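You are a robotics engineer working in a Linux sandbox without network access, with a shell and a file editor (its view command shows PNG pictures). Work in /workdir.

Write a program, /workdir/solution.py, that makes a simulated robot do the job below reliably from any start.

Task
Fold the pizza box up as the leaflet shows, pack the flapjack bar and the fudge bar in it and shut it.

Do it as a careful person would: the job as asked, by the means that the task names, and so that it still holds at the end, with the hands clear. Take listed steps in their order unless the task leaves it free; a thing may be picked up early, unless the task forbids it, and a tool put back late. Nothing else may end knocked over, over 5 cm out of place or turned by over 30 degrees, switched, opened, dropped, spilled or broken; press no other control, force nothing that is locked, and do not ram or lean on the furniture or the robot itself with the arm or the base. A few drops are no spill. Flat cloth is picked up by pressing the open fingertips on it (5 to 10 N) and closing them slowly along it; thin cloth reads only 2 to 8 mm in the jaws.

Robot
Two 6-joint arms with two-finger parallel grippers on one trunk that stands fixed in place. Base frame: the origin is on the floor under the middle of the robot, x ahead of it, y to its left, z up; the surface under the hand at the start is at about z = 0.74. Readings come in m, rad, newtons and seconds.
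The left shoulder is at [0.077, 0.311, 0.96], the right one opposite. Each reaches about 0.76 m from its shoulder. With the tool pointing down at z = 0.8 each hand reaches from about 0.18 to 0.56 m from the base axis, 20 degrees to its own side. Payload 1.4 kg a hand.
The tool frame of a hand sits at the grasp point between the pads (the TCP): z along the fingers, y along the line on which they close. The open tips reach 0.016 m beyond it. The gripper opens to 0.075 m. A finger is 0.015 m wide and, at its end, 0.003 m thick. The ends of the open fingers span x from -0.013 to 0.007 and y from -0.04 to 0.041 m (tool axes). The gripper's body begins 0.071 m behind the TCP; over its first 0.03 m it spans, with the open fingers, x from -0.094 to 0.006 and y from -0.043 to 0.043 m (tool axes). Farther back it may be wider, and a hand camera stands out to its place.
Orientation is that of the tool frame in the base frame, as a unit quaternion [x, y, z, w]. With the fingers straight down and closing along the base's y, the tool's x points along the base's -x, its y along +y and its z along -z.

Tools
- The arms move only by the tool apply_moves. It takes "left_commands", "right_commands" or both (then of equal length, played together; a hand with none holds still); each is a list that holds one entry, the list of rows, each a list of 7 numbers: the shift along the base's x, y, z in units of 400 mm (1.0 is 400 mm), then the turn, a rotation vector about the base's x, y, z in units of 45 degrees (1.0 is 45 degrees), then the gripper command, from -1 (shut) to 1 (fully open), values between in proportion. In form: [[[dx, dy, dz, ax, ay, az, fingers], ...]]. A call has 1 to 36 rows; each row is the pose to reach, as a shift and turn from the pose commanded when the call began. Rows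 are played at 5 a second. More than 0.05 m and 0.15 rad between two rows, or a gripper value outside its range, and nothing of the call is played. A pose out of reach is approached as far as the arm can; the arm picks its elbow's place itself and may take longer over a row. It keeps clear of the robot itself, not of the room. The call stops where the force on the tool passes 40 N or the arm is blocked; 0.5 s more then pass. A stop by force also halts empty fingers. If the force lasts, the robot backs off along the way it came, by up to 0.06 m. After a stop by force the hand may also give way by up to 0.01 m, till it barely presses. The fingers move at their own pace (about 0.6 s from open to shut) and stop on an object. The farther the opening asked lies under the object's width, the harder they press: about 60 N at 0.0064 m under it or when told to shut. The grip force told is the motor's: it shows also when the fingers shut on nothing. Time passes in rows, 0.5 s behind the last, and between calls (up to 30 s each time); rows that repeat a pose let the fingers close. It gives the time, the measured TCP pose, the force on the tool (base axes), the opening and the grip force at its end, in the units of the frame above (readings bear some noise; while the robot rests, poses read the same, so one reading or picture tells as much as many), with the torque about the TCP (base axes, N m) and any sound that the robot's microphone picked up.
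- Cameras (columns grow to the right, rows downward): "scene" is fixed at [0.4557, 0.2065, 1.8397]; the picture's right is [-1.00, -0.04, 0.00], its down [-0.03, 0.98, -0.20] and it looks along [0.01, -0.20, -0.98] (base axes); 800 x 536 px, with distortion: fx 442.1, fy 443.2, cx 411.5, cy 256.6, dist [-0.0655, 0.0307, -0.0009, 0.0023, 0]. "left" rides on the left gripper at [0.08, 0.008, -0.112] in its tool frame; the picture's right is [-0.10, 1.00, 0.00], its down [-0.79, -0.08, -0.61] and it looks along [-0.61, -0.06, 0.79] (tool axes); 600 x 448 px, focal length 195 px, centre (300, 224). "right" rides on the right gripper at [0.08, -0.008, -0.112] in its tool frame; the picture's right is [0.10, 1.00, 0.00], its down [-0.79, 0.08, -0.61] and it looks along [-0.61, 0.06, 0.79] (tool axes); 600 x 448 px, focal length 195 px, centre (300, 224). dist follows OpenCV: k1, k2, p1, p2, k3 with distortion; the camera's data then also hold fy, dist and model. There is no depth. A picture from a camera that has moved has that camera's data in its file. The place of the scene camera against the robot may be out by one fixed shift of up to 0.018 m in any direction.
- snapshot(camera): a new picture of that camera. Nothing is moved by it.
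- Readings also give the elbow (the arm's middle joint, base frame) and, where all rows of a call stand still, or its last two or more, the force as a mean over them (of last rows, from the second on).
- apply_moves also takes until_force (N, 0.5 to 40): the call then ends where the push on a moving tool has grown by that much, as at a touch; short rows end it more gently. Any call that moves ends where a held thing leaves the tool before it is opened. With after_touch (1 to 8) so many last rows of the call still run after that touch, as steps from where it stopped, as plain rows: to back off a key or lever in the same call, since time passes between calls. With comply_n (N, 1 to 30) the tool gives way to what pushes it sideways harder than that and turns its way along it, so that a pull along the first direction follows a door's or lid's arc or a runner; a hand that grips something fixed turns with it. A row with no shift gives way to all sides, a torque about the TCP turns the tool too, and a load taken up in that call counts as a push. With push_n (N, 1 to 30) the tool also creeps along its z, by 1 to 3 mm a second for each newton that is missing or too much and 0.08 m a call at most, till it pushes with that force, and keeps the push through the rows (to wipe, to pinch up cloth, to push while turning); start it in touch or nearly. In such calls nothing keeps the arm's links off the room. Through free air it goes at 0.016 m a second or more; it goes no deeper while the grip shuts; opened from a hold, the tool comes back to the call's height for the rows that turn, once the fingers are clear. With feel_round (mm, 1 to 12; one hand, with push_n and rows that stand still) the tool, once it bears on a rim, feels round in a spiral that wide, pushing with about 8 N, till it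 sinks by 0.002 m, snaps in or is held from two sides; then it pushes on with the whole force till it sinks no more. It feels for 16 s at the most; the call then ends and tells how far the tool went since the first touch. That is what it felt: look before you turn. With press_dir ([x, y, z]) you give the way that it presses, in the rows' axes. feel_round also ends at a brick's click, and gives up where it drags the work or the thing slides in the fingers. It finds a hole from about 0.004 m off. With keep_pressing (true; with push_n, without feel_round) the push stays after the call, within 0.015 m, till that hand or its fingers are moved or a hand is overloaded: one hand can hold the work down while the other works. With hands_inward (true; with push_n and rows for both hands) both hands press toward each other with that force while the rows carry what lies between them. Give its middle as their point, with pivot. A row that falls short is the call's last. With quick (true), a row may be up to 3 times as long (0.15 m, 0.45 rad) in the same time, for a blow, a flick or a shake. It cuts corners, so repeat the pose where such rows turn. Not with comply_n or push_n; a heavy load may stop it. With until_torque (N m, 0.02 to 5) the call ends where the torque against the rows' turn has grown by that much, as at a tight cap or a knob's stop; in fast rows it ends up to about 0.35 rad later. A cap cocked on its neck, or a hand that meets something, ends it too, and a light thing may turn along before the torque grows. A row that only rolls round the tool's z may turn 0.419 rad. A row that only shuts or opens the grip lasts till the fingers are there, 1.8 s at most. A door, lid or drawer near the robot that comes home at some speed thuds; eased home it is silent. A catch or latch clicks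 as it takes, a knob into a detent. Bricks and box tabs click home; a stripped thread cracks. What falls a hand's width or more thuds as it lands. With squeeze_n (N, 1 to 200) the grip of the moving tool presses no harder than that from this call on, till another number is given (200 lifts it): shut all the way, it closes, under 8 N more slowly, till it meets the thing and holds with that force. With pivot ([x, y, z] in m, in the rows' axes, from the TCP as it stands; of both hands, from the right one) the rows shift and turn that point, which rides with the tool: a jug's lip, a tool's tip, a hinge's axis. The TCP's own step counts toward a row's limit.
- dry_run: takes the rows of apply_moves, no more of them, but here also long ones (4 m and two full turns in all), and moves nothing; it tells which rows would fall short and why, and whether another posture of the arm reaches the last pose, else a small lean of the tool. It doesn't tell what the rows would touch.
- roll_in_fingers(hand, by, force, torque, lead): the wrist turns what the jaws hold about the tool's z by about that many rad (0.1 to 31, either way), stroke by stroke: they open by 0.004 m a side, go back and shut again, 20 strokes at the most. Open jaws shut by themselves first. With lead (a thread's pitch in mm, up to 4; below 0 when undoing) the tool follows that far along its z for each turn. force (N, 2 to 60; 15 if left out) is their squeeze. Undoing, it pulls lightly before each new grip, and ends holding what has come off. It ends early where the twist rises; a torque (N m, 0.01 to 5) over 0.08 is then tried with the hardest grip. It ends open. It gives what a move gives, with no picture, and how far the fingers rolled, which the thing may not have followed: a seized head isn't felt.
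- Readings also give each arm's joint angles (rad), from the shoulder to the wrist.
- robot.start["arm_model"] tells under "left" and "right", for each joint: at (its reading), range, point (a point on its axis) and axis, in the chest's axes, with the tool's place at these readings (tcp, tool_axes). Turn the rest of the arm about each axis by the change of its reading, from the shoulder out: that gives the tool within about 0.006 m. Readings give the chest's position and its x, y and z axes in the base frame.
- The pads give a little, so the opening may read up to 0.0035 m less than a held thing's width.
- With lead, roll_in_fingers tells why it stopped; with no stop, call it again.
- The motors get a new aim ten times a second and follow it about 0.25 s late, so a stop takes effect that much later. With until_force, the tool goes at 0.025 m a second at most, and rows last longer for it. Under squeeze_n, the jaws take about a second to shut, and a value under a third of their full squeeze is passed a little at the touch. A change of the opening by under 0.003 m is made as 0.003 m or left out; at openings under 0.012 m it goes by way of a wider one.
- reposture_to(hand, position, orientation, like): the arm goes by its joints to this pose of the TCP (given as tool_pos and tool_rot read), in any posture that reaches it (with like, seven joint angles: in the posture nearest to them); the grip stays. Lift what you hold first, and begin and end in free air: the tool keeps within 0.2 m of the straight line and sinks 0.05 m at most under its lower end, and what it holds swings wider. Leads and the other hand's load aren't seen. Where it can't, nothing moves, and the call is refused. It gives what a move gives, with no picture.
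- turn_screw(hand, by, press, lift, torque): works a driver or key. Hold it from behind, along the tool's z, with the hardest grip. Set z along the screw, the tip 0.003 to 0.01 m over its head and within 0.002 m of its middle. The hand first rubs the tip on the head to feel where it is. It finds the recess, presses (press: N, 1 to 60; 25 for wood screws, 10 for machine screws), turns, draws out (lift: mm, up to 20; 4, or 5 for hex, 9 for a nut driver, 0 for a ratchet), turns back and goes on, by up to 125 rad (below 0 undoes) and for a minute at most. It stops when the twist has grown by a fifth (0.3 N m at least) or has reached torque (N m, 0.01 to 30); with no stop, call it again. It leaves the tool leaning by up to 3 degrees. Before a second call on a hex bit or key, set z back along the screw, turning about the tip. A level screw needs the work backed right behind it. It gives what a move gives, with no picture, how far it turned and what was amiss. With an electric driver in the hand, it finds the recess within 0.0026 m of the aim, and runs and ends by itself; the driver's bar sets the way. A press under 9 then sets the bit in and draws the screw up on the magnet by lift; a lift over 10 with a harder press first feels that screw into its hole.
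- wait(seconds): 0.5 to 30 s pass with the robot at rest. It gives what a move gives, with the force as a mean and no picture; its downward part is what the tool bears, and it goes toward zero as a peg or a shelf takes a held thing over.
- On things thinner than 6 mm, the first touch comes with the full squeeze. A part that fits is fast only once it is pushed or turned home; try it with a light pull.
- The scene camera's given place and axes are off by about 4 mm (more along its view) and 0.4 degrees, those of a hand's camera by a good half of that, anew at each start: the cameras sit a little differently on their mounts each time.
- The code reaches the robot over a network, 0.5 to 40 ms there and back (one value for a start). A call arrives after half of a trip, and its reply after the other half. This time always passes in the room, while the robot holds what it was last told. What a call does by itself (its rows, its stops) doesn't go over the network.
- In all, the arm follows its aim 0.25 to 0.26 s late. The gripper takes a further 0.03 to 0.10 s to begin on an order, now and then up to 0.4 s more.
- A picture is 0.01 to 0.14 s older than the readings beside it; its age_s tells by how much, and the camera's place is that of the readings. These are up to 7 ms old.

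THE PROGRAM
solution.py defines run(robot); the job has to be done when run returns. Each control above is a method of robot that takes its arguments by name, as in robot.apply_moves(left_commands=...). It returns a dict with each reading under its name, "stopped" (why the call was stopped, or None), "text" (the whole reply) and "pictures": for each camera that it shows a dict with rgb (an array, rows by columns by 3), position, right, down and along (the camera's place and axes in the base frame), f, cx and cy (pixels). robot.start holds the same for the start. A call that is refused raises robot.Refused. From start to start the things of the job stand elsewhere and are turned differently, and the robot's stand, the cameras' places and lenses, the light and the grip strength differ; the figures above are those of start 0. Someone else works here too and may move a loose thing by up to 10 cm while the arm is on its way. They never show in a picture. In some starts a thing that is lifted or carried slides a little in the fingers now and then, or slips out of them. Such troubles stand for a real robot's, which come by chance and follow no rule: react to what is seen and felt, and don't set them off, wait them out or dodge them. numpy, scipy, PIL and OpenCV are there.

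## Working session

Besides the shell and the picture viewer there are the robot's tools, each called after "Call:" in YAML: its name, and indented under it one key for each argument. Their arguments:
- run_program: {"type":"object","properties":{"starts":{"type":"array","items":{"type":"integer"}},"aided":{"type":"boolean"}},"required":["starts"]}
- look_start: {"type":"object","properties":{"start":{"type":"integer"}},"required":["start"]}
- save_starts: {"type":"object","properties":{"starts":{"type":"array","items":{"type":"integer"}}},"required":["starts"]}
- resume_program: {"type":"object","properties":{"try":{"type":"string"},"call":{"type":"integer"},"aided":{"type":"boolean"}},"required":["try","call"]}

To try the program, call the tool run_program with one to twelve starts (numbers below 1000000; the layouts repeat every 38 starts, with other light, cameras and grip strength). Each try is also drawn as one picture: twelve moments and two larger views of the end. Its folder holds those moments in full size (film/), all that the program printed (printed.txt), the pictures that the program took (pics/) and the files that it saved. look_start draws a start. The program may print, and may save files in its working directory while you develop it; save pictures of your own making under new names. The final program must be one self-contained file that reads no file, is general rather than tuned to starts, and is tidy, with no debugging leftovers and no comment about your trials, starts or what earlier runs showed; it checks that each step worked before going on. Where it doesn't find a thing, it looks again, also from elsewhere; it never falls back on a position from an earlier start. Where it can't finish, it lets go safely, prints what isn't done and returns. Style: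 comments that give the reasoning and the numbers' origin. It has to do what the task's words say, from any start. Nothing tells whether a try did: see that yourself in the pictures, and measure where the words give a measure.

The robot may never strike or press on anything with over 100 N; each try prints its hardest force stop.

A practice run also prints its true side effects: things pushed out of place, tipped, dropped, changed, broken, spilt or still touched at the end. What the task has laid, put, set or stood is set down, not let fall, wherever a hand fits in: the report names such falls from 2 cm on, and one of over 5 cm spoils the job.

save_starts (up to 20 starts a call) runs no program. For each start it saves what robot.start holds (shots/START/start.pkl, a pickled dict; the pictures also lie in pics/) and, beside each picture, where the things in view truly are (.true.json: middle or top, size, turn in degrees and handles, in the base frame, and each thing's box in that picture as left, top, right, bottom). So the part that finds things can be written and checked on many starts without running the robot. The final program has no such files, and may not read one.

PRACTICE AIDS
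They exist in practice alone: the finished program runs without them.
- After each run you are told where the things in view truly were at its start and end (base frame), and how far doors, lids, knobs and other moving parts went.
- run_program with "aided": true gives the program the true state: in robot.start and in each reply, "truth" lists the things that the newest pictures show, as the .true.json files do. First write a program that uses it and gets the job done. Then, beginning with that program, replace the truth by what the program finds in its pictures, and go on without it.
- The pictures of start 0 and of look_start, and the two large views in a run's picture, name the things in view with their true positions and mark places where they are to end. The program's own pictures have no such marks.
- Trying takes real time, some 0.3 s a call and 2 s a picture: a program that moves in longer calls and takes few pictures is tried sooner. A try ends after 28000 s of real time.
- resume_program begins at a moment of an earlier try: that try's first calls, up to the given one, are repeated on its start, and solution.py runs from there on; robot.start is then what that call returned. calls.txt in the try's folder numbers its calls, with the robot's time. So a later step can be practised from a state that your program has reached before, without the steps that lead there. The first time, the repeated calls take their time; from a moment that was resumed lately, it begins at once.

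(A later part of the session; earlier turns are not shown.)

```bash
cd /workdir && sed -n 2520,3120p dev/final.py
```

```text
        # A fingertip that has slid off inside the wall is aimed further out next time, else further in.
        body.wait(1.5)
        u += 3 if (body.here(mate).point(pose.at) - box.centre) @ box.R[:, 0] < 74 else -2.3
        # A tab that was squeezed past its slot springs into it when the jaws ease.
        if body.clicks < clicks:
            body.go(hand, *[clamp.but(width=14)] * 3, again=1, carry_on=True)
        if body.clicks >= clicks:
            return body.go(mate, over)
        body.go(hand, *[clamp] * 3, again=2, carry_on=True)
        body.go(mate, body.here(mate).but(Z * (over.point()[2] - body.here(mate).point(over.at)[2])), over, again=2,
                carry_on=True)


# ------------------------------------------------------------------------------------------------- moving the box about

SIDES = 'side+', 'side-'


def wall_pose(box, name, hand, sign, along, pitch, slant, width=30, up=0):
    """The jaws astride a standing wall, 17 mm down from its top."""
    a = box.angles[name]
    return Jaws(box, name, hand, sign, along, pitch).pose(0, arc(36, a) + [0, up], a - 90 + slant, width)


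def handles(box):
    """The side walls that stand well enough to be gripped."""
    return [n for n in SIDES if box.angles[n] > 50]


def plan_shift(body, box, goal, draws=100):
    """The best grip on a side wall for the way to the goal, or for as much of it as one grip can do."""
    here = place_of(box)
    best = (-np.inf,)
    for part in (1, 0.7, 0.45, 0.25):
        states = [box, placed(box, here + way(here, goal) * part)]
        cards = [Card(s) for s in states]

        def score(name, *how):
            keys = [(wall_pose(s, name, *how, up=up), c, (name,)) for up in (0, 45) for s, c in zip(states, cards)]
            return rate(body, how[0], keys) - 0.05 * abs(how[3]) - 0.25 * abs(how[4]) - 0.03 * abs(how[2])

        value, how = search(score, handles(box), list(HANDS), [1, -1], (-55, 55), (-45, 45), (-15, 20), draws=2 * draws)
        best = max(best, (min(value, 3) + part, how, part), key=lambda f: f[0])
        if value > 3:
            break
    return best


def drag(body, hand, start, end, press, above=14):
    """Come down from `above`, and slide the fingertips along with this press. Returns how far they went."""
    # The table's friction is about 0.55 of the press, and the soft arm has to be led by that much.
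    shift = follow(body, hand, [start.but(Z * above)], step=14)
    push = (0.55 * unit(end.point() - start.point()) - Z) * press
    down = start.but(shift * 0.7, force=-Z * press)
    body.go(hand, down, down, step=6)
    before = body.here(hand).point(start.at)
    last = end.but(shift * 0.7, force=push)
    body.go(hand, down.but(force=push), last, last, step=12)
    behind = (end.point() - body.here(hand).point(end.at)) * [1, 1, 0]
    if 8 < np.linalg.norm(behind) < 35:
        body.go(hand, *[last.but(behind)] * 2, step=8)
    moved = body.here(hand).point(start.at) - before
    body.go(hand, body.here(hand).but(Z * 5, width=0), body.here(hand).but(Z * 60, width=0), step=14)
    return moved


def plan_slide(body, box, goal, draws=100):
    """The flat blank is slid by the middle of its area, 65 mm behind the middle of the floor, so that it hardly turns.
    """
    there = placed(box, [*goal[:2], place_of(box)[2]])
    cards = [Card(box), Card(there)]

    def score(hand, u, v, *lean):
        keys = [(hold_pose(s, hand, u, v, 0, *lean, up=up), c, ('base', 'back')) for up in (0, 50)
                for s, c in zip((box, there), cards)]
        return rate(body, hand, keys) - 0.05 * np.hypot(*lean[:2]) - 0.01 * abs(lean[2]) - 0.1 * np.hypot(u + 65, v)

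    return *search(score, list(HANDS), (-120, 0), (-50, 50), (-20, 45), (-30, 30), (-100, 100), draws=2 * draws), there


def slide_blank(body, goal):
    """Slide the flat blank with the fingertips, whose pads grip the card better than the table does."""
    value, (hand, u, v, *lean), there = plan_slide(body, body.belief.box(), goal)
    if value < -8:
        raise Stuck('no hand can slide the blank')
    make_way(body, OTHER[hand])
    body.travel(hand, hold_pose(body.belief.box(), hand, u, v, 0, *lean, up=60))
    box = observe(body, hand)
    body.outcomes = ({},)
    moved = drag(body, hand, *(hold_pose(s, hand, u, v, 0, *lean) for s in (box, there)), 9)
    body.belief.locate(place_of(box) + moved * [1, 1, 0], 12)
    review(body, hand)


def shift_box(body, goal):
    """Slide the box to the goal by a side wall."""
    if not handles(body.belief.box()):
        return slide_blank(body, goal)
    for _ in range(4):
        box = body.belief.box()
        if np.linalg.norm(way(place_of(box), goal) * [1, 1, 3]) < 20:
            return
        value, how, part = plan_shift(body, box, goal)
        hand = how[1]
        if value < -8:
            raise Stuck('no hand can take the box by a wall')
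        make_way(body, OTHER[hand])
        let_go(body, hand)
        body.travel(hand, wall_pose(box, *how, width=45, up=45))
        box = observe(body, hand)
        here = place_of(box)
        change = way(here, goal) * part
        grasp = wall_pose(box, *how)
        shut = grasp.but(width=0)
        body.go(hand, wall_pose(box, *how, width=45, up=45), grasp, step=14, free=True)
        body.play({hand: between(grasp, shut, 4) + [shut] * 3}, squeeze_n=12)
        states = [placed(box, here + change * t)
                  for t in np.linspace(0, 1, int(np.linalg.norm(change * [1, 1, 4]) / 14) + 2)]
        body.outcomes = ({},)
        arrived = body.play(
            {hand: [wall_pose(s, *how, width=0, up=4) for s in states] + [wall_pose(states[-1], *how, width=0)] * 2})
        end = (states[-1] if arrived
               else min(states, key=lambda s: np.linalg.norm(wall_pose(s, *how).tcp - body.here(hand).tcp)))
        body.go(hand, wall_pose(end, *how, width=30), wall_pose(end, *how, width=45, up=45), step=12, squeeze_n=200,
                again=1, carry_on=True)
        body.belief.locate(place_of(end), 7)
        review(body, hand)


def rim_points(box):
    """Points along all edges of the card, in the box's own frame."""
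    F = frames(box.angles)
    return np.array([F[NAMES[int(i)]][1] + F[NAMES[int(i)]][0][:, :2] @ (u, v) for i, u, v, _, _ in RIM_SAMPLES[::4]])


def elbow_room(body, points, place):
    """How far (mm) the card at this place keeps from the chest, the leaflet and each bar, and from hanging too far over
    the table's edge.
    """
    P = points @ rot(Z, place[2]).T + [*place[:2], TABLE]
    solid = beyond(P, body.room.solids()).min(0)
    edge = body.room.on_table(P)
    return np.r_[solid - [10, 20, 10, 10][:len(solid)], edge.min() + 65, edge[points[:, 0] > -95].min() + 25]


def find_place(body, box, step, now):
    """A place to which the box can be slid and where the step has more room than `now`. The likeliest places are tried
    first.
    """
    here = place_of(box)
    points = rim_points(box)
    tight = np.minimum(elbow_room(body, points, here) - 3, 0)
    best = now + 4, None
    tried = []
    places = PLACES if handles(box) else PLACES[PLACES[:, 2] == 60] * [1, 1, 0] + here * Z
    # Places that are much alike aren't planned twice, and the way there must be no tighter than the box stands now.
    for place in places[np.argsort(step.unease(places)
                                   + (0.01 if handles(box) else 0.1)
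                                   * np.linalg.norm((places - here) * [1, 1, 2], axis=1))]:
        if (any(np.linalg.norm((place - p) * [1, 1, 2.5]) < 38 for p in tried + [here])
                or elbow_room(body, points, place).min() < 0):
            continue
        if any((elbow_room(body, points, here + way(here, place) * t) < tight).any()
               for t in (0.5, 0.25, 0.75, 0.12, 0.37, 0.62, 0.87)):
            continue
        tried.append(place)
        best = max(best, (step.plan(body, placed(box, place), 70)[0], place), key=lambda f: f[0])
        if (best[0] >= step.good + 3 * (len(tried) < 5) and best[1] is not None) or len(tried) >= 16:
            break
    return best[1]


# The places (x, y, heading) that are considered: the ground that both arms reach.
PLACES = np.stack(np.meshgrid(np.arange(320, 581, 15.0), np.arange(-230, 101, 15.0), np.arange(15, 126, 7.5)),
                  -1).reshape(-1, 3)


def unease(u, middle, spread):
    """Ranks places by how far the box's point `u` along its length, and its heading, are from the middle of a region
    where the planners find most room.
    """

    def rank(places):
        a = np.radians(places[:, 2])
        return (((places + u * np.c_[np.cos(a), np.sin(a), 0 * a] - middle) / spread) ** 2).sum(1)

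    return rank


# The tray is best worked on between the arms. The lid reaches 360 mm further, so for the later steps it is the flap,
# the wings or the hinge that have to lie in good reach.
FOR_TRAY, FOR_BACK, FOR_WINGS, FOR_LID = (
    unease(0, (415, -70, 75), (45, 110, 40)), unease(-340, (355, -280, 78), (45, 70, 18)),
    unease(-240, (365, -150, 55), (40, 70, 28)), unease(0, (430, -50, 90), (80, 120, 15)))


# -------------------------------------------------------------------------------------------- the back wall and the lid

def raised(total, fold=0):
    """The angles of the back wall and the lid for this total. The wall stops at the ears; `fold` is what the lid's
    crease has already.
    """
    return {'back': min(total - fold, 90), 'lid': max(total - 90, fold)}


# The patch of the floor on which the holding hand is clear of the ears and the front wall.
FLOOR = (-35, 40), (-55, 55), 0


def lay_pose(box, hand, total, reach, v, *lean, press=0):
    """Shut fingertips on the inside of the lid, `reach` from the back crease."""
    out, up = arc(reach, total)
    return hold_pose(box, hand, -91.6 - out, v, 0, *lean, up=up, press=press)


def plan_lay(body, box, draws=100):
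    now = lid_angle(box)
    cards = [Card(box), Card(with_angles(box, raised(0)))]

    def keys(*how):
        return [(lay_pose(box, how[0], a, *how[1:]), c, touch)
                for a, c, touch in ((now + 15, cards[0], ()), (now, cards[0], ('lid',)), (0, cards[1], ('lid',)))]

    def plan(hand):
        score, how = search(lambda *x: rate(body, hand, keys(hand, *x)) - 0.05 * np.hypot(*x[2:4]), (90, 190),
                            (-50, 50), (-20, 40), (-30, 30), (-100, 100), draws=draws)
        return score, [hand] + how, keys(hand, *how), FLOOR

    return best_pair(body, box, [plan(hand) for hand in HANDS], draws)


def lay_lid(body, plan):
    """Lay the lid back on the table, which has to bear it while its wings and its flap are creased."""
    _, (hand, *how), hold = plan
    take_hold(body, hand, hold)
    box = body.belief.box()
    body.travel(hand, lay_pose(box, hand, lid_angle(box) + 15, *how))
    box = observe(body, hand)
    now = lid_angle(box)
    pose = lay_pose(box, hand, 0, *how, press=6)
    body.outcomes = {'back': (-2, 10), 'lid': (-6, 4)}, {'back': (8, now + 5), 'lid': (-8, 8)}
    # If it rose again after an earlier go, it is held down for longer.
    body.go(hand, *(lay_pose(box, hand, a, *how) for a in np.linspace(now + 10, 0, 8)), pose, pose, step=12, again=1)
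    body.wait(4 * body.tries['lay the lid back'])
    body.go(hand, *(lay_pose(box, hand, a, *how) for a in (0, 10, 20, now + 15)), step=12, again=1)
    review(body, hand)


def wing_pose(box, total, goal, name, hand, sign, reach, first, last, width=24, out=0, pull=0):
    """The jaws astride a standing wing. They close along the back crease, so the wing may pivot between the pads as the
    lid rises.
    """
    F, t = with_angles(box, {**raised(total), name: 90}).frames()[name]
    p = t + F @ [-144.6 - reach - pull, np.sign(PANELS[name][1][1]) * (82 + 26), 0]
    y = box.R[:, 1] * sign
    R = rot(box.R[:, 1], first + (last - first) * total / goal) @ np.array([cross(y, -Z), y, -Z]).T
    return Pose(p - R[:, 2] * out, R, width, (-3, 0, 4), -F[:, 0] * pull / 3)


def flap_pose(box, total, goal, name, hand, sign, along, pitch, pivot, first, last, width=24, out=0, pull=0):
    """The jaws astride the raised edge of the lid's flap, 20 mm deep. On the way in, the outer fingertip passes under
    that edge, close to the table.
    """
    lean = first + (last - first) * total / goal
    jaws = Jaws(box, 'back', hand, sign, along, pitch + pivot * total / goal)
    if out:
        return jaws.pose(1, arc(226, total) + [np.interp(out, [10, 25], [34, 50]), np.interp(out, [25, 50], [3.5, 43])],
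                         lean, width * 1.2)
    return jaws.pose(0, arc(226 + pull, total) + arc(25, 90 + lean), lean, width * 1.2, arc(pull / 2, total))


# The part that is gripped, the hand's pose, how far the lid is raised and how far it is let back, and the ranges of the
# pose's arguments.
Lift = namedtuple('Lift', 'parts pose goal rest ranges')

# By the flap the lid is overdrawn by 3 degrees, as its own crease gives a little. The flap's pose takes: place along
# it, pitch, pivot, and first and last lean.
BY_FLAP = Lift(['flap'], flap_pose, 93, 0, ((-40, 40), (-45, 45), (-35, 35), (-45, -20), (-15, 20)))

# The wing's pose takes: distance from the lid's crease, and first and last lean. The lid is let back to where it rests,
# some 25 degrees up, which leaves room for the fingers behind it and for the bars above it.
BY_WING = Lift(['wing+', 'wing-'], wing_pose, 80, 0.55, ((100, 138), (-35, 15), (-15, 45)))


def plan_raise(body, box, lift, draws=100):
    """The best grip for raising the lid, and a hold on the floor for the other hand."""
    stages = np.array([0, 0.5, 1, lift.rest]) * lift.goal
    cards = [Card(with_angles(box, raised(a))) for a in stages]

    def keys(name, *how):
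        def pose(k, **options):
            return lift.pose(box, stages[k], lift.goal, name, *how, **options)

        return [(pose(0, width=36, out=50), cards[0], ()), (pose(0, width=36, out=25), cards[0], (name, 'flap')),
                *((pose(k, width=10), cards[k], (name, 'flap')) for k in range(3)),
                (pose(3, width=30, out=50), cards[3], ())]

    def plan(hand):
        def score(name, sign, *x):
            return (rate(body, hand, keys(name, hand, sign, *x))
                    - (0.2 * x[2] + 0.03 * x[1] if lift is BY_WING
                       else np.abs(np.subtract(x, [0, 0, 0, -45, 6])) @ [0.03, 0.08, 0.06, 0.15, 0.1]))

        value, (name, *how) = search(score, lift.parts, [1, -1], *lift.ranges, draws=2 * draws)
        return value, [hand, name] + how, keys(name, hand, *how), FLOOR

    return best_pair(body, box, [plan(hand) for hand in HANDS], draws)


def plan_handle(body, box, draws=100):
    """A pinch that lifts the flap's edge, at a place where the lid can then be raised by it."""
    worth, how = plan_pinch(body, box, 'flap', draws)
    return (min(worth, plan_raise(body, with_angles(box, {'flap': 22}), BY_FLAP, draws)[0]) if worth > -15 else worth,
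            how)


def raise_lid(body, plan, lift):
    """Fold the back wall up: lift the lid, pulling a little so that its own crease stays straight, keep it up, and let
    it back.
    """
    _, (hand, name, *how), hold = plan
    take_hold(body, hand, hold)

    def pose(a, **k):
        return lift.pose(box, a, lift.goal, name, hand, *how, **k)

    box = body.belief.box()
    body.travel(hand, pose(0, width=36, out=50))
    box = observe(body, hand)
    if lift is BY_WING:
        body.outcomes = {'back': (5, 45), 'lid': (-5, 5)}, {'back': (-2, 8), name: (40, 100)}
    else:
        body.outcomes = ({'back': (-2, 8), 'lid': (-5, 5), name: (12, 45)},
                         {'back': (8, 45), 'lid': (-5, 15), name: (12, 45)})
    shift = follow(body, hand, [pose(0, width=36, out=25)], step=14)
    shift = follow(body, hand, [pose(0, width=32, out=10), pose(0, width=30)], shift * 0.8, step=8)
    shut = pose(0, width=0).but(shift * 0.5)
    # 8 N holds the card and still lets it pivot. Jaws that close to under half of its thickness have lost it.
    body.go(hand, shut, shut, shut, shut, step=3, squeeze_n=8)
    last = 0
    for a in np.linspace(0, lift.goal, 5)[1:]:
        if body.width(hand) < 1.2:
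            break
        shift = follow(body, hand, [pose(t, width=0, pull=4) for t in np.linspace(last, a, 6)[1:]], shift * 0.7,
                       step=14, most=14)
        last = a
    else:
        body.back_folded |= lift is BY_FLAP and body.width(hand) > 1.2
        body.wait(5 if lift.rest else 1)
    rest = last * lift.rest
    body.go(hand, *(pose(a, width=0, pull=2) for a in np.linspace(last, rest, 10)[1:]), step=16, again=1, carry_on=True)
    body.go(hand, pose(rest, width=26), pose(rest, width=30, out=25), pose(rest, width=30, out=50), step=14,
            squeeze_n=200, again=1, carry_on=True)
    review(body, hand)


def lid_fold(box):
    """The angle of the lid's own crease if an earlier go has creased it, else 0."""
    return box.angles['lid'] * (box.angles['lid'] > 20)


def lid_pose(jaws, fold, total, lean, gap=0, push=0):
    """Shut fingers behind the lid: under its front edge at first, then sliding down to its middle. Once the lid's
    crease has been folded it gives before the back wall rises, so the fingers push next to it until the wall is
    upright.
    """
    face = max(total, 104 + lean)
    inset = np.interp(
        total,
        *(([70, 100, min(90 + fold, 146), 156], [42, 155, 155, 93]) if fold else ([10, 40, 70, 115], [32, 40, 42, 93])))
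    tip = (arc(53, raised(total, fold)['back']) + arc(173, total) - arc(inset, face)
           + arc(1.3 + 3 * np.cos(np.radians(face - 90 - lean)), face - 90))
    return jaws.pose(0, (tip[0] + gap, max(tip[1], 5)), lean, 0, arc(push, total + 90))


def overhang(box):
    """How far outside the lid the fingers must come down: beyond the flap, and beyond a back wall that leans out."""
    back, total = np.radians([box.angles['back'], min(lid_angle(box), 90)])
    return (38 + 45 * max(np.cos(np.radians(lid_angle(box) + box.angles['flap'])), 0)
            + 53 * max(np.cos(back) - np.cos(total), 0))


def lid_angle(box):
    return box.angles['back'] + box.angles['lid']


def lid_height(box):
    """How far the lid's far end is above the table."""
    return (arc(53, box.angles['back']) + arc(173, lid_angle(box)))[1]


def plan_swing(body, box, hand, draws=100):
    """The best pose of this hand for swinging the lid over, that also leaves the other one room to tuck the flap."""
    now, fold = min(lid_angle(box), 140), lid_fold(box)
    stages = [a for a in (70, 110, 130) if a > now - 6]
    cards = [Card(box)] + [Card(with_angles(box, raised(a, fold))) for a in stages]

    def keys(sign, along, pitch, lean):
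        jaws = Jaws(box, 'back', hand, sign, along, pitch)
        first = lid_pose(jaws, fold, now - 6, lean, gap=overhang(box))
        return ([(first.but(Z * 65), cards[0], ()), (first, cards[0], ())]
                + [(lid_pose(jaws, fold, a, lean), c, NAMES) for a, c in zip(stages, cards[1:])])

    score, how = search(lambda *x:
                        rate(body, hand, keys(*x)) - 0.1 * abs(x[1]) - 0.03 * abs(x[2]) - 0.3 * abs(x[3] + 40),
                        [1, -1], (-30, 30), (-45, 45), (-48, -32), draws=2 * draws)
    value = min(score,
                plan_tuck(body, box, OTHER[hand],
                          body.bulk(hand, lid_pose(Jaws(box, 'back', hand, *how[:3]), fold, 165, how[3])),
                          draws // 2)[0]) if score > -15 else score
    return value, [hand] + how, keys(*how), RIM


def plan_shut(body, box, draws=100):
    return best_pair(body, box, [plan_swing(body, box, hand, draws) for hand in HANDS], draws)


# With the lid this far above level, the flap's edge swings clear over the front wall.
TUCK_RISE = 26


def tuck_pose(jaws, rise, flap, gap=0, push=0):
    """Shut fingers reach 15 mm below the flap's edge, while the lid stands `rise` degrees above level, but stay above
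    the rim. The finger's flank is nearly upright, so its push doesn't draw the lid down.
    """
    edge = [-183.2, 53] + arc(173, rise) + arc(45, rise - flap)
    up = max(edge[1] - 15, np.interp(rise, [11, 20], [60, 66]))
    return jaws.pose(0, (edge[0] + 4 - 0.18 * max(edge[1] - up, 0) + gap, up), -23, 0, (-push, 0))


def plan_tuck(body, box, hand, other, draws=150):
    """The best pose for turning the flap in, beside the arm that is on the lid."""
    stages = (TUCK_RISE, box.angles['flap']), (TUCK_RISE, 110), (11, 101)
    cards = [Card(with_angles(box, {**raised(180 - e), 'flap': a})) for e, a in stages]

    def score(sign, along, pitch):
        jaws = Jaws(box, 'front', hand, sign, along, pitch)
        keys = ([(tuck_pose(jaws, *stages[0], gap=25), cards[0], ())]
                + [(tuck_pose(jaws, *a), c, ('flap', 'lid', 'top', 'inner', 'front')) for a, c in zip(stages, cards)])
        return rate(body, hand, keys, other) - 0.15 * abs(along) - 0.05 * abs(pitch)

    return search(score, [1, -1], (-25, 25), (-45, 45), draws=draws)


# The states in which a lid that didn't stay shut may be found: half open, nearly shut, fallen back, and fallen back
# with its own crease folded.
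AJAR = ({'back': (35, 75), 'lid': (25, 70), 'flap': (35, 75)}, {'back': (84, 92), 'lid': (65, 86), 'flap': (20, 100)},
        {'back': (5, 50), 'lid': (-5, 20), 'flap': (35, 75)}, {'back': (10, 40), 'lid': (20, 55), 'flap': (35, 75)})
LID = 'back', 'lid', 'flap'
SPRUNG = 55, 48, 55

# The angles (back, lid, flap) that are told apart at the end; the first is the shut box.
LID_STATES = (89, 92, 88), (88, 80, 95), (88, 70, 60), (80, 58, 55), SPRUNG, (27, 40, 55), (27, 7, 55)


def expect_lid(body, angles, sd):
    for n, a in zip(LID, angles):
        body.belief.expect(n, a, sd)


def shut_lid(body, plan):
    """Swing the lid over with one hand, turn its flap down with the other, and press it home."""
    _, (*how, lean), hold = plan
    hand = how[0]
    mate = OTHER[hand]
    take_hold(body, hand, hold)
    box = body.belief.box()
    body.travel(hand,
                lid_pose(Jaws(box, 'back', *how), lid_fold(box), min(lid_angle(box), 140) - 6, lean,
                         gap=overhang(box)).but(Z * 65))
    box = observe(body, hand)
    jaws = Jaws(box, 'back', *how)
    now = min(lid_angle(box), 140) - 6
    fold = lid_fold(box)

    def pose(a, **k):
        return lid_pose(jaws, fold, a, lean, **k)

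    body.outcomes = body.doubts = AJAR
    body.checked = False
    shift = follow(body, hand, [pose(now, gap=overhang(box))], step=14)
    shift = follow(body, hand, [pose(now)], shift * 0.7, step=10)
    # The holding hand leaves the rim just before the lid comes down on it.
    for a in (40, 70, 110, 130 - fold / 6, 180 - TUCK_RISE):
        if a > 150:
            body.holding.pop(mate)
            aim = body.aim[mate].but(force=(0, 0, 0))
            body.go(mate, aim, aim.but(box.R @ [15, 0, 10]), aim.but(box.R @ [60, 0, 40]), step=20)
        if a > now:
            shift = follow(body, hand, [pose(t, push=1) for t in np.linspace(now, a, int((a - now) / 5) + 2)[1:]],
                           shift * 0.7, step=14 if a < 150 else 7, most=10)
            now = a
    expect_lid(body, (89, 91 - lid_rise(body, hand), 55), 2)
    body.doubts = ()
    body.belief.loosen(place=4, yaw=1.5, creases=1.5)
    # Whatever comes of the tuck, the hand backs off along the lid's arc, so that a lid that springs up isn't caught on
    # it.
    try:
        tuck_flap(body, mate, lambda a, push: pose(a, push=push).but(shift))
    finally:
        body.go(hand,
                *(lid_pose(jaws, 0, a, lean) for a in np.linspace(min(179 - lid_rise(body, hand), 178), 100, 9)[1:]),
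                step=14)
        body.go(hand, lid_pose(jaws, 0, 100, lean, gap=30).but(Z * 100))
        expect_lid(body, SPRUNG, 8)
        body.doubts = AJAR
    expect_lid(body, LID_STATES[0], 1)
    body.outcomes = ()


def lid_rise(body, hand):
    """How far the lid stands above level, by the fingertips that lie on it."""
    box = body.belief.box()
    u, _, z = (body.here(hand).point(TIP) - box.centre) @ box.R
    return azimuth([u + 91.6, z - 56]) + 3


def tuck_flap(body, mate, lid):
    """While the other hand keeps the lid ajar, carry the flap's edge in over the front wall; then the lid goes down
    until the wall has the flap, and is pressed home.
    """
    hand = OTHER[mate]
    box = body.belief.box()
    _, how = plan_tuck(body, box, mate, body.bulk(hand, body.aim[hand], lid(170, 0)))
    body.travel(mate, tuck_pose(Jaws(box, 'front', mate, *how), TUCK_RISE, box.angles['flap'], gap=30))
    box = observe(body, mate, steady=False)
    jaws = Jaws(box, 'front', mate, *how)
    rise = 180 - lid_angle(box)
    now = box.angles['flap']
    # The flap is turned well past square, so that its edge lies behind the front wall as the lid sinks.
    aim = tuck_pose(jaws, rise, now, gap=7)
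    shift = settle(body, mate, aim, follow(body, mate, [aim], step=12))

    def pose(t):
        return tuck_pose(jaws, rise, now + (0.7 * rise + 98 - now) * t, gap=-2 * t, push=0.5 + 2 * t)

    for t in (0.5, 1):
        shift = follow(body, mate, [pose(k) for k in np.linspace(t - 0.5, t, 4)], shift * 0.8, step=5, most=10)
    shift = settle(body, mate, pose(1), shift, most=12)
    steps = np.linspace(rise, 11, 7)[1:]
    entered = False
    # Only a finger that has got there has the flap turned in. A lid that then sinks under a light push has its flap
    # inside; one that doesn't has it on the rim.
    if body.error @ jaws.out > -8:
        body.play({mate: [tuck_pose(jaws, e, 0.7 * e + 98, gap=-2, push=3).but(shift) for e in steps],
                   hand: [lid(180 - e, 2 + k) for k, e in enumerate(steps)]},
                  again=1)
        for push in (8, 13, 18, 23):
            body.go(hand, *[lid(173, push)] * 3, step=3, again=1)
            entered = lid_rise(body, hand) < 13 + push // 16
            if entered:
                break
    body.go(mate, tuck_pose(jaws, 11, 101, gap=6).but(Z * (3 if entered else 12)),
            tuck_pose(jaws, 11, 101, gap=65).but(Z * (50 if entered else 12)), step=10, again=1)
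    if not entered:
        body.go(mate, body.aim[mate].but(jaws.out * 15 + Z * 40))
        raise Stuck('the flap does not go in')
    # The lid's creases take their set while it is held down: the longer, the more often it has sprung open.
    aim = lid(180, 9)
    body.go(hand, aim, aim, aim, step=3, again=1)
    body.wait(min(6 * body.tries['shut the lid'], 30))


def cover(view, evidence, corners):
    """The sum of the evidence within the outline that these panels have in the picture."""
    mask = np.zeros(evidence.shape, np.uint8)
    for P in corners:
        cv2.fillConvexPoly(mask, np.round(np.clip(view.pixels(P), -3000, 3000) * 8).astype(np.int32), 1, shift=3)
    return cv2.mean(evidence, mask)[0] * cv2.countNonZero(mask)


def lid_state(box, views):
    """The state of the lid whose outline takes in most card and least table. A shut box shows few clear edges, and its
    shaded walls count for neither.
    """
    pixels = np.indices(views[0].card.shape)[::-1].reshape(2, -1).T.astype(float)
    found = []
    evidence = [(view.card - 0.45) * (1 - view.grey)
                * (view.room.on_table(view.ground(pixels)) > 0).reshape(view.card.shape)
                for view in views]
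    for angles in LID_STATES:
        F = frames({**box.angles, **dict(zip(LID, angles))})
        corners = [F[n][1] + P @ F[n][0][:, :2].T for n, P in zip(NAMES, OUTLINES) if 'ear' not in n]

        def score(*shift):
            s = placed(box, place_of(box) + shift)
            return sum(cover(view, e, [s.centre + P @ s.R.T for P in corners]) for view, e in zip(views, evidence))

        found.append((*search(score, (-25, 25), (-25, 25), (-7, 7), draws=120), angles))
    _, shift, angles = max(found)
    return place_of(box) + shift, angles


def check_lid(body):
    """Card creeps back for some seconds, so the lid is left alone for a quarter of a minute. Seen at a slant from the
    side and from behind, a lid that has risen hides some table. Until that is known, the arms keep out of the lid's
    whole sweep.
    """
    box = body.belief.box()
    views = []
    body.room.keep_out = [block(box.centre - 10 * box.R[:, 0], azimuth(box.R[:, 0]), [115, 88, 205])]
```

```bash
cd /workdir && sed -n 3120,3730p dev/final.py
```

```text
    body.room.keep_out = [block(box.centre - 10 * box.R[:, 0], azimuth(box.R[:, 0]), [115, 88, 205])]
    try:
        for hand in HANDS:
            make_way(body, hand)
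        body.wait(15)
        for u, v in ((0, 220), (-230, 0)):
            eye = box.centre + box.R @ [u, v, 210]
            hand = 'left' if eye[1] > 100 else 'right'
            make_way(body, OTHER[hand])
            go_to_view(body, hand, box.centre + box.R @ [20, 0, 50], near=eye)
            views.append(body.look(hand))
        make_way(body, hand)
    finally:
        body.room.keep_out = []
    place, angles = lid_state(box, views)
    body.belief.locate(place, 5)
    if abs(way(place_of(box), place)[:2]).max() > 22:
        body.outcomes = dict(zip(LID, ((a - 4, a + 4) for a in LID_STATES[0]))), *AJAR
        raise Lost('the box has moved')
    expect_lid(body, angles, 1)
    body.checked = angles == LID_STATES[0]
    if not body.checked:
        body.outcomes = ({n: (a - 9, a + 9) for n, a in zip(LID, angles)},)


# ------------------------------------------------------------------------------------------------------------- the bars

# A bar that is taken within this distance of its middle doesn't swing in the light grip.
BALANCED = 8


def bar_pose(place, floor, hand, sign, along, pitch, slant, width, up=0):
    """The jaws across a bar that lies at (x, y, heading), the lower fingertip 3 mm above what it lies on."""
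    a = heading(place[2])
    y = cross(Z, a) * sign
    R = rot(a, slant) @ rot(y, pitch) @ np.array([cross(y, -Z), y, -Z]).T
    low = (SHUT_BALLS[:, :3] @ R[2] + SHUT_BALLS[:, 4] * BAR[1] / 2 * R[2, 1] - SHUT_BALLS[:, 3]).min()
    at = np.array([-2.0, 0, 9])
    return Pose([*place[:2] + a[:2] * along, floor + 3 - low + at @ R[2] + up], R, width, at)


def in_box(box, place):
    """A place in the room as seen in the box's frame."""
    return np.array([*((np.array([*place[:2], 0]) - box.centre) @ box.R)[:2], place[2] - place_of(box)[2]])


def in_room(box, spot):
    """The opposite of in_box()."""
    return np.array([*(box.centre + box.R @ [*spot[:2], 0])[:2], spot[2] + place_of(box)[2]])


def bar_rim(place, wider=0):
    """Points round a bar's outline at the table's height."""
    corners = np.array(rectangle(BAR[0], BAR[1] + 2 * wider)[0])
    P = np.linspace(corners, np.roll(corners, 1, 0), 5).reshape(-1, 2)
    return np.c_[P, 0 * P[:, 0]] @ rot(Z, place[2]).T + [*place[:2], TABLE]


def bar_points(place):
    """Points 12 mm apart through the middle of a bar that lies on the table."""
    P = np.array([(u, v, BAR[2] / 2) for u in np.linspace(-48, 48, 9) for v in (-18, -6, 6, 18)])
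    return P @ rot(Z, place[2]).T + [*place[:2], TABLE]


def to_walls(spot):
    """The least distance from a bar in the box to a wall; the rolled front takes 10 mm off the floor."""
    P = bar_rim(spot)
    return min(82 - P[:, 0].max(), 87 + P[:, 0].min(), 85 - abs(P[:, 1]).max())


def free_slots(body):
    """Places for a bar, side by side with the other one, with 12 mm between them for a finger. 34 mm off the middle
    leaves as much room to the wall.
    """

    def free(spot):
        return all(beyond(bar_rim(spot, 12), block([*p[:2], TABLE], p[2], BAR / 2)).min() > 0
                   for p in body.packed.values())

    slots = ([(*arc(off, a) - [2, 0], a + 90) for off in (34, 39, 44)] for a in (0, 90, 180, 270))
    return [spot for row in slots for spot in list(filter(free, row))[:1]]


def plan_bar(body, box, name, slot, draws=100):
    """The best grasp for taking a bar to this place in the box: (worth, clearance, hand, turn of the bar, grasp)."""
    card = Card(box)
    lies = np.array(body.room.bars[name], float)
    floor = TABLE + THICK

    def clearance(hand, flip, *how):
        goal = in_room(box, slot) + [0, 0, flip]
        m = np.inf
        for pose, touch in ((bar_pose(lies, TABLE, hand, *how, OPEN), ('base', 'lid', 'back')),
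                            (bar_pose(goal, floor, hand, *how, 60), ('base',)),
                            (bar_pose(goal, floor, hand, *how, 60, up=75), ()),
                            (bar_pose(lies, TABLE, hand, *how, OPEN, up=40), ())):
            m = min(m, body.spare(hand, pose, card, touch, bar=name))
            if m < -15:
                break
        return m

    def score(hand, flip, *how):
        return min(clearance(hand, flip, *how), 8) - 0.04 * abs(how[2]) - 0.3 * abs(how[3]) - 0.15 * abs(how[1])

    value, how = max((search(score, [hand], [0, 180], [1, -1], (-BALANCED, BALANCED), (-60, 60), (-12, 12), draws=draws)
                      for hand in HANDS),
                     key=lambda f: f[0])
    return value, clearance(*how), *how


def note_bar(body, name, place):
    """Book a bar as packed if it lies well inside the box and leaves room for the other one."""
    spot = in_box(body.belief.box(), place)
    body.room.bars.pop(name, None)
    body.packed[name] = spot
    if not body.locked or to_walls(spot) < 5 or (len(body.packed) < 2 and not free_slots(body)):
        del body.packed[name]
        body.room.bars[name] = place


def seek_bar(body, name):
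    """Look for a bar with the scene camera, then with a hand's camera where it was last."""
    for mate in HANDS:
        make_way(body, mate)

    def views():
        yield from scene_views(body)
        for place in filter(np.any, [body.room.bars.get(name, 0), place_of(body.belief.box())]):
            hand = min(HANDS, key=lambda hand: abs(shoulder(hand)[1] - place[1]))
            go_to_view(body, hand, np.array([*place[:2], TABLE]))
            yield body.look(hand)
            make_way(body, hand)

    for view in views():
        score, *place = find_bar(view, name)
        # A whole bar scores 0.5 or more; print and shadows stay well below.
        if score > 0.42:
            return note_bar(body, name, place)
    raise Stuck('the %s bar was not found' % name)


def draw_poses(place, hand, along, bearing, far, low, *lean):
    """Shut fingers 5 mm behind a bar's far side, their tips `low` above the table, and the same after a pull of `far`
    mm. `along` counts toward the shoulder.
    """
    p = np.array([*place[:2], TABLE])
    a, n = (v * np.sign(v @ (p - shoulder(hand))) for v in (heading(place[2]), heading(place[2] + 90)))
    R = leaning(hand, p, *lean)
    L = (SHUT_BALLS[:, :3] - TIP) @ R.T
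    r = SHUT_BALLS[:, 3]
    z = low - (L[:, 2] - r).min()
    behind = (r - L @ n)[z + L[:, 2] - r < BAR[2]].max() + BAR[1] / 2 + 5
    return [Pose(p - a * along + n * behind + Z * z - rot(Z, bearing) @ n * d, R, 0) for d in (0, far)]


def plan_draw(body, box, name, draws=100):
    """A bar pulled a little toward its near end swings into line with the arm, which suits the grasp."""
    card = Card(box)
    lies = np.array(body.room.bars[name], float)
    rim = (rim_points(box) @ box.R.T + box.centre) * [1, 1, 0] + Z * TABLE
    middle = np.array([*lies[:2], TABLE])

    def score(hand, along, bearing, far, low, *lean):
        start, end = draw_poses(lies, hand, along, bearing, far, low, *lean)
        m = min(body.spare(hand, pose, card, (), bar=name) for pose in (start, end, start.but(Z * 30)))
        if m > -15:
            m = min(m,
                    *(body.spare(hand, start.but((end.tcp - start.tcp) * t), card, (), bar=name)
                      for t in (0.25, 0.5, 0.75)))
        if m < -15:
            return m
        P = middle + np.outer([0.25, 0.5, 0.75], end.tcp - start.tcp)
        free = min(cdist(P, rim).min(), beyond(P, body.room.solids(name)).min(), body.room.on_table(P).min()) - 62
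        return (min(m, 6) + 0.3 * min(free, 0) - 0.08 * np.linalg.norm((P[-1] - shoulder(hand))[:2])
                - 0.2 * abs(along - 7) - 0.06 * abs(bearing) - 0.5 * low + 48)

    return max((search(score, [hand], (-10, 35), (-30, 30), (60, 140), (0, 8), (15, 62), (-35, 35), (-112, 112),
                       draws=3 * draws)
                for hand in HANDS),
               key=lambda f: f[0])


def draw_bar(body, name):
    """Hook a bar that is too far off for any grasp, and pull it nearer."""
    _, (hand, *how) = plan_draw(body, body.belief.box(), name)
    make_way(body, OTHER[hand])
    let_go(body, hand)
    body.travel(hand, draw_poses(body.room.bars[name], hand, *how)[0].but(Z * 45))
    if sight_bar(body, hand, name):
        body.room.bars[name] += drag(body, hand, *draw_poses(body.room.bars[name], hand, *how), 1.5, 24) * [0.7, 0.7, 0]
        body.outcomes = ({},)
        seek_bar(body, name)


def sight_bar(body, hand, name):
    """Measure the bar's place from the hand above it; a faint match will do where the bar was expected. False if it has
    been moved, so that the plan no longer holds. A view flatter than 20 degrees tells nothing of the distance.
    """
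    view = body.look(hand)
    score, *place = find_bar(view, name)
    lies = np.array(body.room.bars[name], float)
    change = way(lies, place)
    change[2] = (change[2] + 90) % 180 - 90
    sight = unit([*lies[:2], TABLE] - view.p)
    ahead = unit(sight * [1, 1, 0])
    vague = ahead * (change @ ahead) * ramp(sight[2], -0.75, -0.35)
    off = np.linalg.norm((change - 0.7 * vague) * [1, 1, 2])
    if score < (0.2 if off < 25 else 0.42) or (off > 30 and sight[2] > -0.6):
        seek_bar(body, name)
        return False
    body.room.bars[name] = lies + change - vague
    return off < 30


def carry_bar(body, name, hand, how, goal, floor, lift):
    """Take a bar across its width with 5 N, which leaves no dent, lift it this high and set it down at goal(). If the
    way is barred, it is put back.
    """
    make_way(body, OTHER[hand])
    let_go(body, hand)
    lies = np.array(body.room.bars[name], float)
    boxed = floor > TABLE

    def pick(width, **k):
        return bar_pose(lies, TABLE, hand, *how, width, **k)

    def put(width, **k):
        return bar_pose(goal(), floor, hand, *how, width, **k)

    def held():
        return abs(body.width(hand) - BAR[1]) < 7

    def carry(*poses, step=14):
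        return body.go(hand, *(pose.but(grip=30) for pose in poses), step=step) and held()

    body.travel(hand, pick(OPEN, up=50))
    if not sight_bar(body, hand, name):
        return
    lies = body.room.bars[name]
    shift = follow(body, hand, [pick(OPEN, up=25)], step=14)
    follow(body, hand, [pick(OPEN)], shift * 0.8, step=10)
    # Close slowly from just outside the bar, so that the first touch is light.
    body.go(hand, pick(54), step=5)
    body.go(hand, *[pick(48).but(grip=30)] * 6, squeeze_n=5)
    del body.room.bars[name]
    body.cargo[hand] = (bar_points(lies) - pick(48).tcp) @ pick(48).R
    trail = [pick(48, up=lift)]
    # The grip is checked after every stretch. Over the box a last picture corrects the aim, and the bar is let go only
    # when it rests on the floor.
    with suppress(Stuck):
        lack, poses = (body.route(hand, put(48, up=95 if boxed else lift), trail[0]) if lift > 1
                       else (0, [put(48, up=lift)]))
        lifted = lack > -8 and held() and carry(*trail)
        trail += poses if lifted else []
        if lifted and carry(*poses, step=22):
            if boxed:
                observe(body, hand)
            carry(*(put(48, up=z) for z in ((75, 12) if boxed else (min(lift, 12),))), *[put(48, up=-3)] * 2, step=10)
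    # Still in the air with the bar: go back the way it came and set it down.
    if held() and body.here(hand).point(body.aim[hand].at)[2] > TABLE + 30:
        nearest = int(np.argmin([np.linalg.norm(pose.tcp - body.aim[hand].tcp) for pose in trail]))
        body.outcomes = ({},)
        carry(*trail[nearest::-1], *[pick(48, up=-3)] * 2)
    body.cargo = {}
    body.go(hand, *[body.aim[hand].but(width=max(body.width(hand), 60))] * 2, step=12, squeeze_n=200, again=1,
            carry_on=True)
    body.go(hand, body.aim[hand].but(Z * max(TABLE + (95 if boxed else 65) - body.aim[hand].point()[2], 0)), step=12,
            again=1, carry_on=True)
    body.room.bars[name] = lies
    # See where the bar really lies.
    view = body.look(hand)
    body.belief.see(view)
    score, *place = find_bar(body.belief.view(hand, view.picture, view.tool), name)
    if score > 0.42 and (boxed or unit([*place[:2], TABLE] - view.p)[2] < -0.6):
        note_bar(body, name, place)
    else:
        seek_bar(body, name)


def bar_reach(body, name, place, hand, how, card, *ups):
    """The least clearance of a grasp of a bar at this place, at these heights above it."""
    return min(body.spare(hand, bar_pose(place, TABLE, hand, *how, OPEN, up), card, ('base', 'lid', 'back'), bar=name)
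               for up in ups)


def grasps(body, name, card, end):
    """The best grasp of a bar where it lies, no further than `end` off its middle, for each hand and either way round:
    (clearance, hand, grasp).
    """
    lies = np.array(body.room.bars[name], float)
    for hand in HANDS:
        for sign in (1, -1):
            def score(*how):
                return (min(bar_reach(body, name, lies, hand, how, card, 0, 40), 7) - 0.3 * abs(how[3])
                        - 2 * abs(how[1]) / end)

            how = search(score, [sign], (-end, end), (-62, 62), (-10, 10), draws=120)[1]
            yield (bar_reach(body, name, lies, hand, how, card, 0, 40), hand, how)


def plan_move(body, name, worth, height, later):
    """The place on the table that `worth` likes best, with 25 mm beside the bar for the fingers and within reach when
    the card stands as in `later`: (least clearance, hand, place, grasp). A bar that only slides may be taken near its
    end.
    """
    card = Card(body.belief.box())
    lies = np.array(body.room.bars[name], float)
    others = body.room.solids(name)
    found = [(-np.inf, -np.inf, None, None, None)]

    def free(P):
        return min(beyond(P, others).min(), card.gaps(P).min())

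    def clearance(hand, goal, how):
        m = min(free(bar_rim(goal, 25)) - 4, body.room.on_table(bar_rim(goal)).min() - 20)
        if not height:
            m = min(m, *(free(bar_rim(lies + (goal - lies) * t)) for t in (0.25, 0.5, 0.75)))
        for place, state, ups in ((goal, later, (0, 40)), (lies, card, (0, 40)), ((lies + goal) / 2, card, (height,))):
            if m > -15:
                m = min(m, bar_reach(body, name, place, hand, how, state, *ups))
        return m

    for room, hand, (sign, along, pitch, slant) in grasps(body, name, card, BALANCED if height else 44):
        def move(far, az, turned, pitch):
            return np.array([*(shoulder(hand) + far * heading(az))[:2], lies[2] + turned]), (sign, along, pitch, slant)

        def score(*x):
            goal, how = move(*x)
            return (min(clearance(hand, goal, how), 7) + worth(hand, goal) - 0.02 * abs(how[2])
                    - 0.01 * np.linalg.norm(goal - lies))

        if room < -4:
            continue
        value, x = search(score, (380, 690), (-35, 20) if hand == 'left' else (-20, 35), (-90, 90),
                          (pitch - 4, pitch + 4) if room < 12 else (max(pitch - 45, -60), min(pitch + 45, 60)),
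                          draws=600)
        goal, how = move(*x)
        found.append((value - 0.3 * abs(slant), clearance(hand, goal, how), hand, goal, how))
    return max(found, key=lambda f: f[0])[1:]


def in_the_way(place):
    """How far a bar reaches into the two circles that the tray and the lid sweep at the places that suit the arms best.
    """
    return max(0,
               *(r - np.linalg.norm(bar_rim(place)[:, :2] - c, axis=1).min()
                 for c, r in (((440, -30), 250), ((330, -300), 220))))


def clear_bar(body, name):
    """While the blank is flat, see that a bar lies out of the way of the folding, and where a hand can take it past the
    folded box. It is set on a bare part of the table.
    """
    for mate in HANDS:
        make_way(body, mate)
    lies = body.room.bars[name]
    own = block([*lies[:2], TABLE], lies[2], BAR / 2 + 20)
    later = Card(State([440, -20, TABLE], rot(Z, 88),
                       {**ROLLED, 'back': 22, 'flap': 60, **dict.fromkeys(EARS + WINGS, 90)}))
    reach = max(room for room, _, _ in grasps(body, name, later, BALANCED))
    if reach > 2 and in_the_way(lies) < 35:
        return body.cleared.add(name)
    view = body.look('scene')
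    bare = colours(view)['table']

    def worth(hand, place):
        P = np.r_[bar_rim(place, 25), bar_rim(place, -10)]
        share = np.maximum(lookup(view, bare, P), beyond(P, own)[:, 0] <= 0).mean()
        return (30 * min(share - 0.9, 0) - 0.15 * in_the_way(place)
                - 0.06 * max(np.linalg.norm((shoulder(hand) - [*place[:2], 0])[:2]) - 600, 0))

    room, hand, goal, how = plan_move(body, name, worth, 30, later)
    if room > -1 and worth(hand, goal) + min(room, 3) > min(reach, 3) - 0.15 * in_the_way(lies) + 2:
        carry_bar(body, name, hand, how, lambda: goal, TABLE, 30)
    elif not (reach < -1 and room <= -1 and fetch_bar(body, name)):
        body.cleared.add(name)


def fetch_bar(body, name):
    """Bring a bar that is too far off for a grasp at its middle nearer to a shoulder, and into line with the arm. False
    if it is as well placed as can be.
    """

    def worth(hand, place):
        arm = np.array([*place[:2], 960]) - shoulder(hand)
        return -0.08 * max(np.linalg.norm(arm), 540) - 4 * abs(heading(place[2] + 90) @ unit(arm))

    card = Card(body.belief.box())
    room, hand, goal, how = plan_move(body, name, worth, 0, card)
    if room > -2 and worth(hand, goal) > worth(hand, body.room.bars[name]) + 2:
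        carry_bar(body, name, hand, how, lambda: goal, TABLE, 1)
    elif max(reach for reach, _, _ in grasps(body, name, card, BALANCED)) < 0:
        draw_bar(body, name)
    else:
        return False
    return True


def pack_bar(body, name):
    """Put a bar into the box, at a place that leaves a good one for the other bar."""
    box = body.belief.box()
    plans = []
    for slot in free_slots(body):
        value, *plan = plan_bar(body, box, name, slot)
        opposite = -4 - slot[0], -slot[1], slot[2]
        later = min([plan_bar(body, box, n, opposite, 60)[0] for n in body.room.bars if n != name], default=0)
        plans.append((value + 0.7 * max(min(later, 3), -10), slot, *plan))
    _, slot, room, hand, flip, *how = max(plans, key=lambda f: f[0])
    if room < 0 and body.tries['pack the ' + name] < 4 and fetch_bar(body, name):
        return
    if room < -8:
        raise Stuck('no hand can take the %s bar to the box' % name)
    carry_bar(body, name, hand, how, lambda: in_room(body.belief.box(), slot) + [0, 0, flip], TABLE + THICK, 45)


# -------------------------------------------------------------------------------------------------------------- the job

# plan(body, box, draws) gives (worth, ...) and do(body, plan) carries it out. A plan worth less than `good` asks for a
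# better place, and `unease` ranks the places.
Step = namedtuple('Step', 'name plan do good unease')
EARS, WINGS = ('bear+', 'bear-', 'fear+', 'fear-'), ('wing+', 'wing-')


def deed(name, do, *what):
    """A step that does its own planning."""
    return Step(name, lambda body, box, draws: (0,), lambda body, plan: do(body, *what), 0, None)


def pinching(verb, name, least, most, good, unease):
    """A step that pinches a flap up until it rests at `least` degrees, folding it to `most` at the farthest."""
    return Step(verb + name, lambda body, box, draws: plan_pinch(body, box, name, draws),
                lambda body, plan: fold_flap(body, name, plan, least, most), good, unease)


def scooping(verb, name, unease, goal, force, seconds):
    """A step that pushes a standing flap round to `goal`."""
    return Step(verb + name, lambda body, box, draws: plan_scoop(body, box, name, goal, draws),
                lambda body, plan: scoop(body, name, plan, goal, force, seconds), 6, unease)


def sweeping(verb, name, unease, goal, seconds):
    """A step that turns an ear round to `goal`."""
    return Step(verb + name, lambda body, box, draws: plan_ear(body, box, name, goal, draws),
                lambda body, plan: fold_ear(body, name, plan, goal, seconds), 5, unease)


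def lifting(name, lift, good, unease):
    """A step that raises the lid by a part of it."""
    return Step(name, lambda body, box, draws: plan_raise(body, box, lift, draws),
                lambda body, plan: raise_lid(body, plan, lift), good, unease)


def lacks(body, verb, name, aim, least):
    """Whether a crease is short of its angle. The aim is eased by 2 degrees with each go, down to what will just do."""
    return body.belief.box().angles[name] < max(aim - 2 * body.tries[verb + name], least)


def tray_step(body, box):
    """Pictures 2 to 5 of the leaflet: side walls, ears, front wall, inner wall."""
    a = box.angles
    # Until a side wall stands, the blank can hardly be moved: the bars are cleared first, and the wall with more room
    # is begun.
    if not handles(box):
        for name in sorted(body.room.bars, key=lambda name: -body.room.bars[name][1]):
            if name not in body.cleared and body.tries['clear away the ' + name] < 4:
                return deed('clear away the ' + name, clear_bar, name)
        return pinching(
            'pinch ',
            max(SIDES, key=lambda name: plan_pinch(body, box, name)[0] + a[name] - 3 * body.tries['pinch ' + name]), 66,
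            145, 0, FOR_TRAY)
    straight = [name for name in SIDES if max(a['fear' + name[-1]], a['bear' + name[-1]]) < 30]
    for name in straight:
        if lacks(body, 'pinch ', name, 66, 55):
            return pinching('pinch ', name, 66, 145, 6, FOR_TRAY)
    # A pinch leaves a wall at about 75 degrees. Pressed on to 147 it stays within a few degrees of upright.
    for name in straight:
        if lacks(body, 'crease ', name, 83, 76):
            return scooping('crease ', name, FOR_TRAY, 147, 24, 4)
    # The rolled wall squares the front ears itself, but the back ears have to be square already, or they bar the back
    # wall.
    for name in EARS:
        if lacks(body, 'turn ', name, *((84, 74) if name[0] == 'b' else (76, 70))):
            return sweeping('turn ', name, FOR_TRAY, *((160, 4) if name[0] == 'b' else (142, 2)))
    # At 21 degrees the inner wall's edge is high enough for a fingertip to get under it.
    if a['front'] + bend(box, 'inner') < 21:
        return pinching('lift ', 'inner', 21, 70, 3, FOR_TRAY)
    # Turning the ears bends the side walls out again, and the front wall needs them upright.
    for name in SIDES:
        if not wedged(box) and lacks(body, 'true ', name, 84, 79):
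            return scooping('true ', name, FOR_TRAY, 102, 0, 1)
    return Step('roll the front', plan_roll, roll_over, 6, FOR_TRAY)


def lid_step(body, box):
    """Pictures 6 and 7 of the leaflet: the back wall, then the lid's wings and its flap."""
    # A flap can only be pinched against the table, so the lid is laid back for that once the back wall has been folded.
    if body.tries['lay the lid back'] < (4 if lid_height(box) > 16 else body.back_folded):
        return Step('lay the lid back', plan_lay, lay_lid, 3, FOR_BACK)
    for name in EARS[:2]:
        if lacks(body, 'true ', name, 88, 82):
            return sweeping('true ', name, FOR_TRAY, 166, 4)
    # The flat lid has nothing to grip it by; the edge of its flap is lifted just enough for that.
    if not body.back_folded and body.tries['lift the flap'] + body.tries['fold the back'] < 5:
        if lacks(body, 'lift the ', 'flap', 16, 10):
            return Step('lift the flap', plan_handle, lambda body, plan: fold_flap(body, 'flap', plan, 16, 50), 3,
                        FOR_BACK)
        return lifting('fold the back', BY_FLAP, 0, FOR_BACK)
    for name in WINGS:
        if lacks(body, 'pinch ', name, 66, 55):
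            return pinching('pinch ', name, 66, 145, 6, FOR_WINGS)
    # The wings have to be square to pass inside the side walls.
    for name in WINGS:
        if lacks(body, 'crease ', name, 89, 83):
            return scooping('crease ', name, FOR_WINGS, 158, 0, 5)
    # The flap is left short of square, so that it springs against the front wall and keeps the lid shut.
    if lacks(body, 'pinch ', 'flap', 48, 40):
        return pinching('pinch ', 'flap', 48, 102, 6, FOR_LID)
    return lifting('raise the lid', BY_WING, 4, FOR_LID)


def next_step(body):
    """The first thing that is still to be done, or None."""
    box = body.belief.box()
    if not body.locked:
        return tray_step(body, box)
    if not body.tries['raise the lid'] or lid_angle(box) < 11:
        return lid_step(body, box)
    for name in BARS:
        if name not in body.room.bars and name not in body.packed:
            return deed('find the ' + name, seek_bar, name)
        if name not in body.packed:
            return deed('pack the ' + name, pack_bar, name)
    if lid_angle(box) < 178 or box.angles['flap'] < 80:
        return Step('shut the lid', plan_shut, shut_lid, 6, FOR_LID)
    if not body.checked:
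        return deed('check the lid', check_lid)


def take_step(body, step):
    """Plan the step and do it. The box is moved first if that gives the hands more room, or if the step has twice been
    broken off here.
    """
    box = body.belief.box()
    plan = step.plan(body, box, 100)
    # A near miss may be the random search's fault, so it is searched again more thoroughly.
    if -40 < plan[0] < step.good:
        plan = max(plan, step.plan(body, box, 220), key=lambda f: f[0])
    barred = step.unease and body.setbacks[step.name] >= 2
    if barred or (plan[0] < step.good and body.tries['shift for ' + step.name] < 2):
        body.tries['shift for ' + step.name] += 1
        body.setbacks[step.name] = 0
        place = find_place(body, box, step, min(plan[0], step.good) - 7 if barred else plan[0])
        if place is not None:
            return shift_box(body, place)
    body.tries[step.name] += 1
    if plan[0] < -14:
        raise Stuck('there is no room for it')
    body.setbacks[step.name] += 1
    step.do(body, plan)
    body.setbacks[step.name] = 0


def do_job(body):
    """Take step after step; returns the one that could not be done, or None. A step that is broken off is followed by a
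    fresh look. The limits only keep a hopeless state from going on for ever.
    """
    survey(body)
    lost = False
    troubles = 0
    while troubles < 25:
        try:
            if lost:
                lost = False
                refind(body)
            if body.outcomes:
                take_stock(body)
            step = next_step(body)
            if step is None or body.tries[step.name] >= 6:
                break
            take_step(body, step)
        except (Stuck, body.robot.Refused) as why:
            troubles += 1
            lost = isinstance(why, Lost)
            come_clear(body)
    return next_step(body)


def stand_back(body):
    """Let go of everything and take both hands away from the work."""
    come_clear(body)
    for hand in HANDS:
        with suppress(Stuck):
            if body.room:
                body.play({hand: body.route(hand, rest_pose(hand))[1]}, squeeze_n=200)


def run(robot):
    """Do the job, and say how it ended."""
    body = Body(robot)
    try:
        step = do_job(body)
        news = f'Not done: "{step.name}" and the steps after it.' if step else 'The box is folded, packed and shut.'
    except (Stuck, body.robot.Refused, np.linalg.LinAlgError) as why:
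        news = f'The job is not done: {why}.'
    stand_back(body)
    print(news)
    if body.tries['raise the lid'] and not body.back_folded:
        print('Out of order: the back wall went up only after the wings had been folded.')
```

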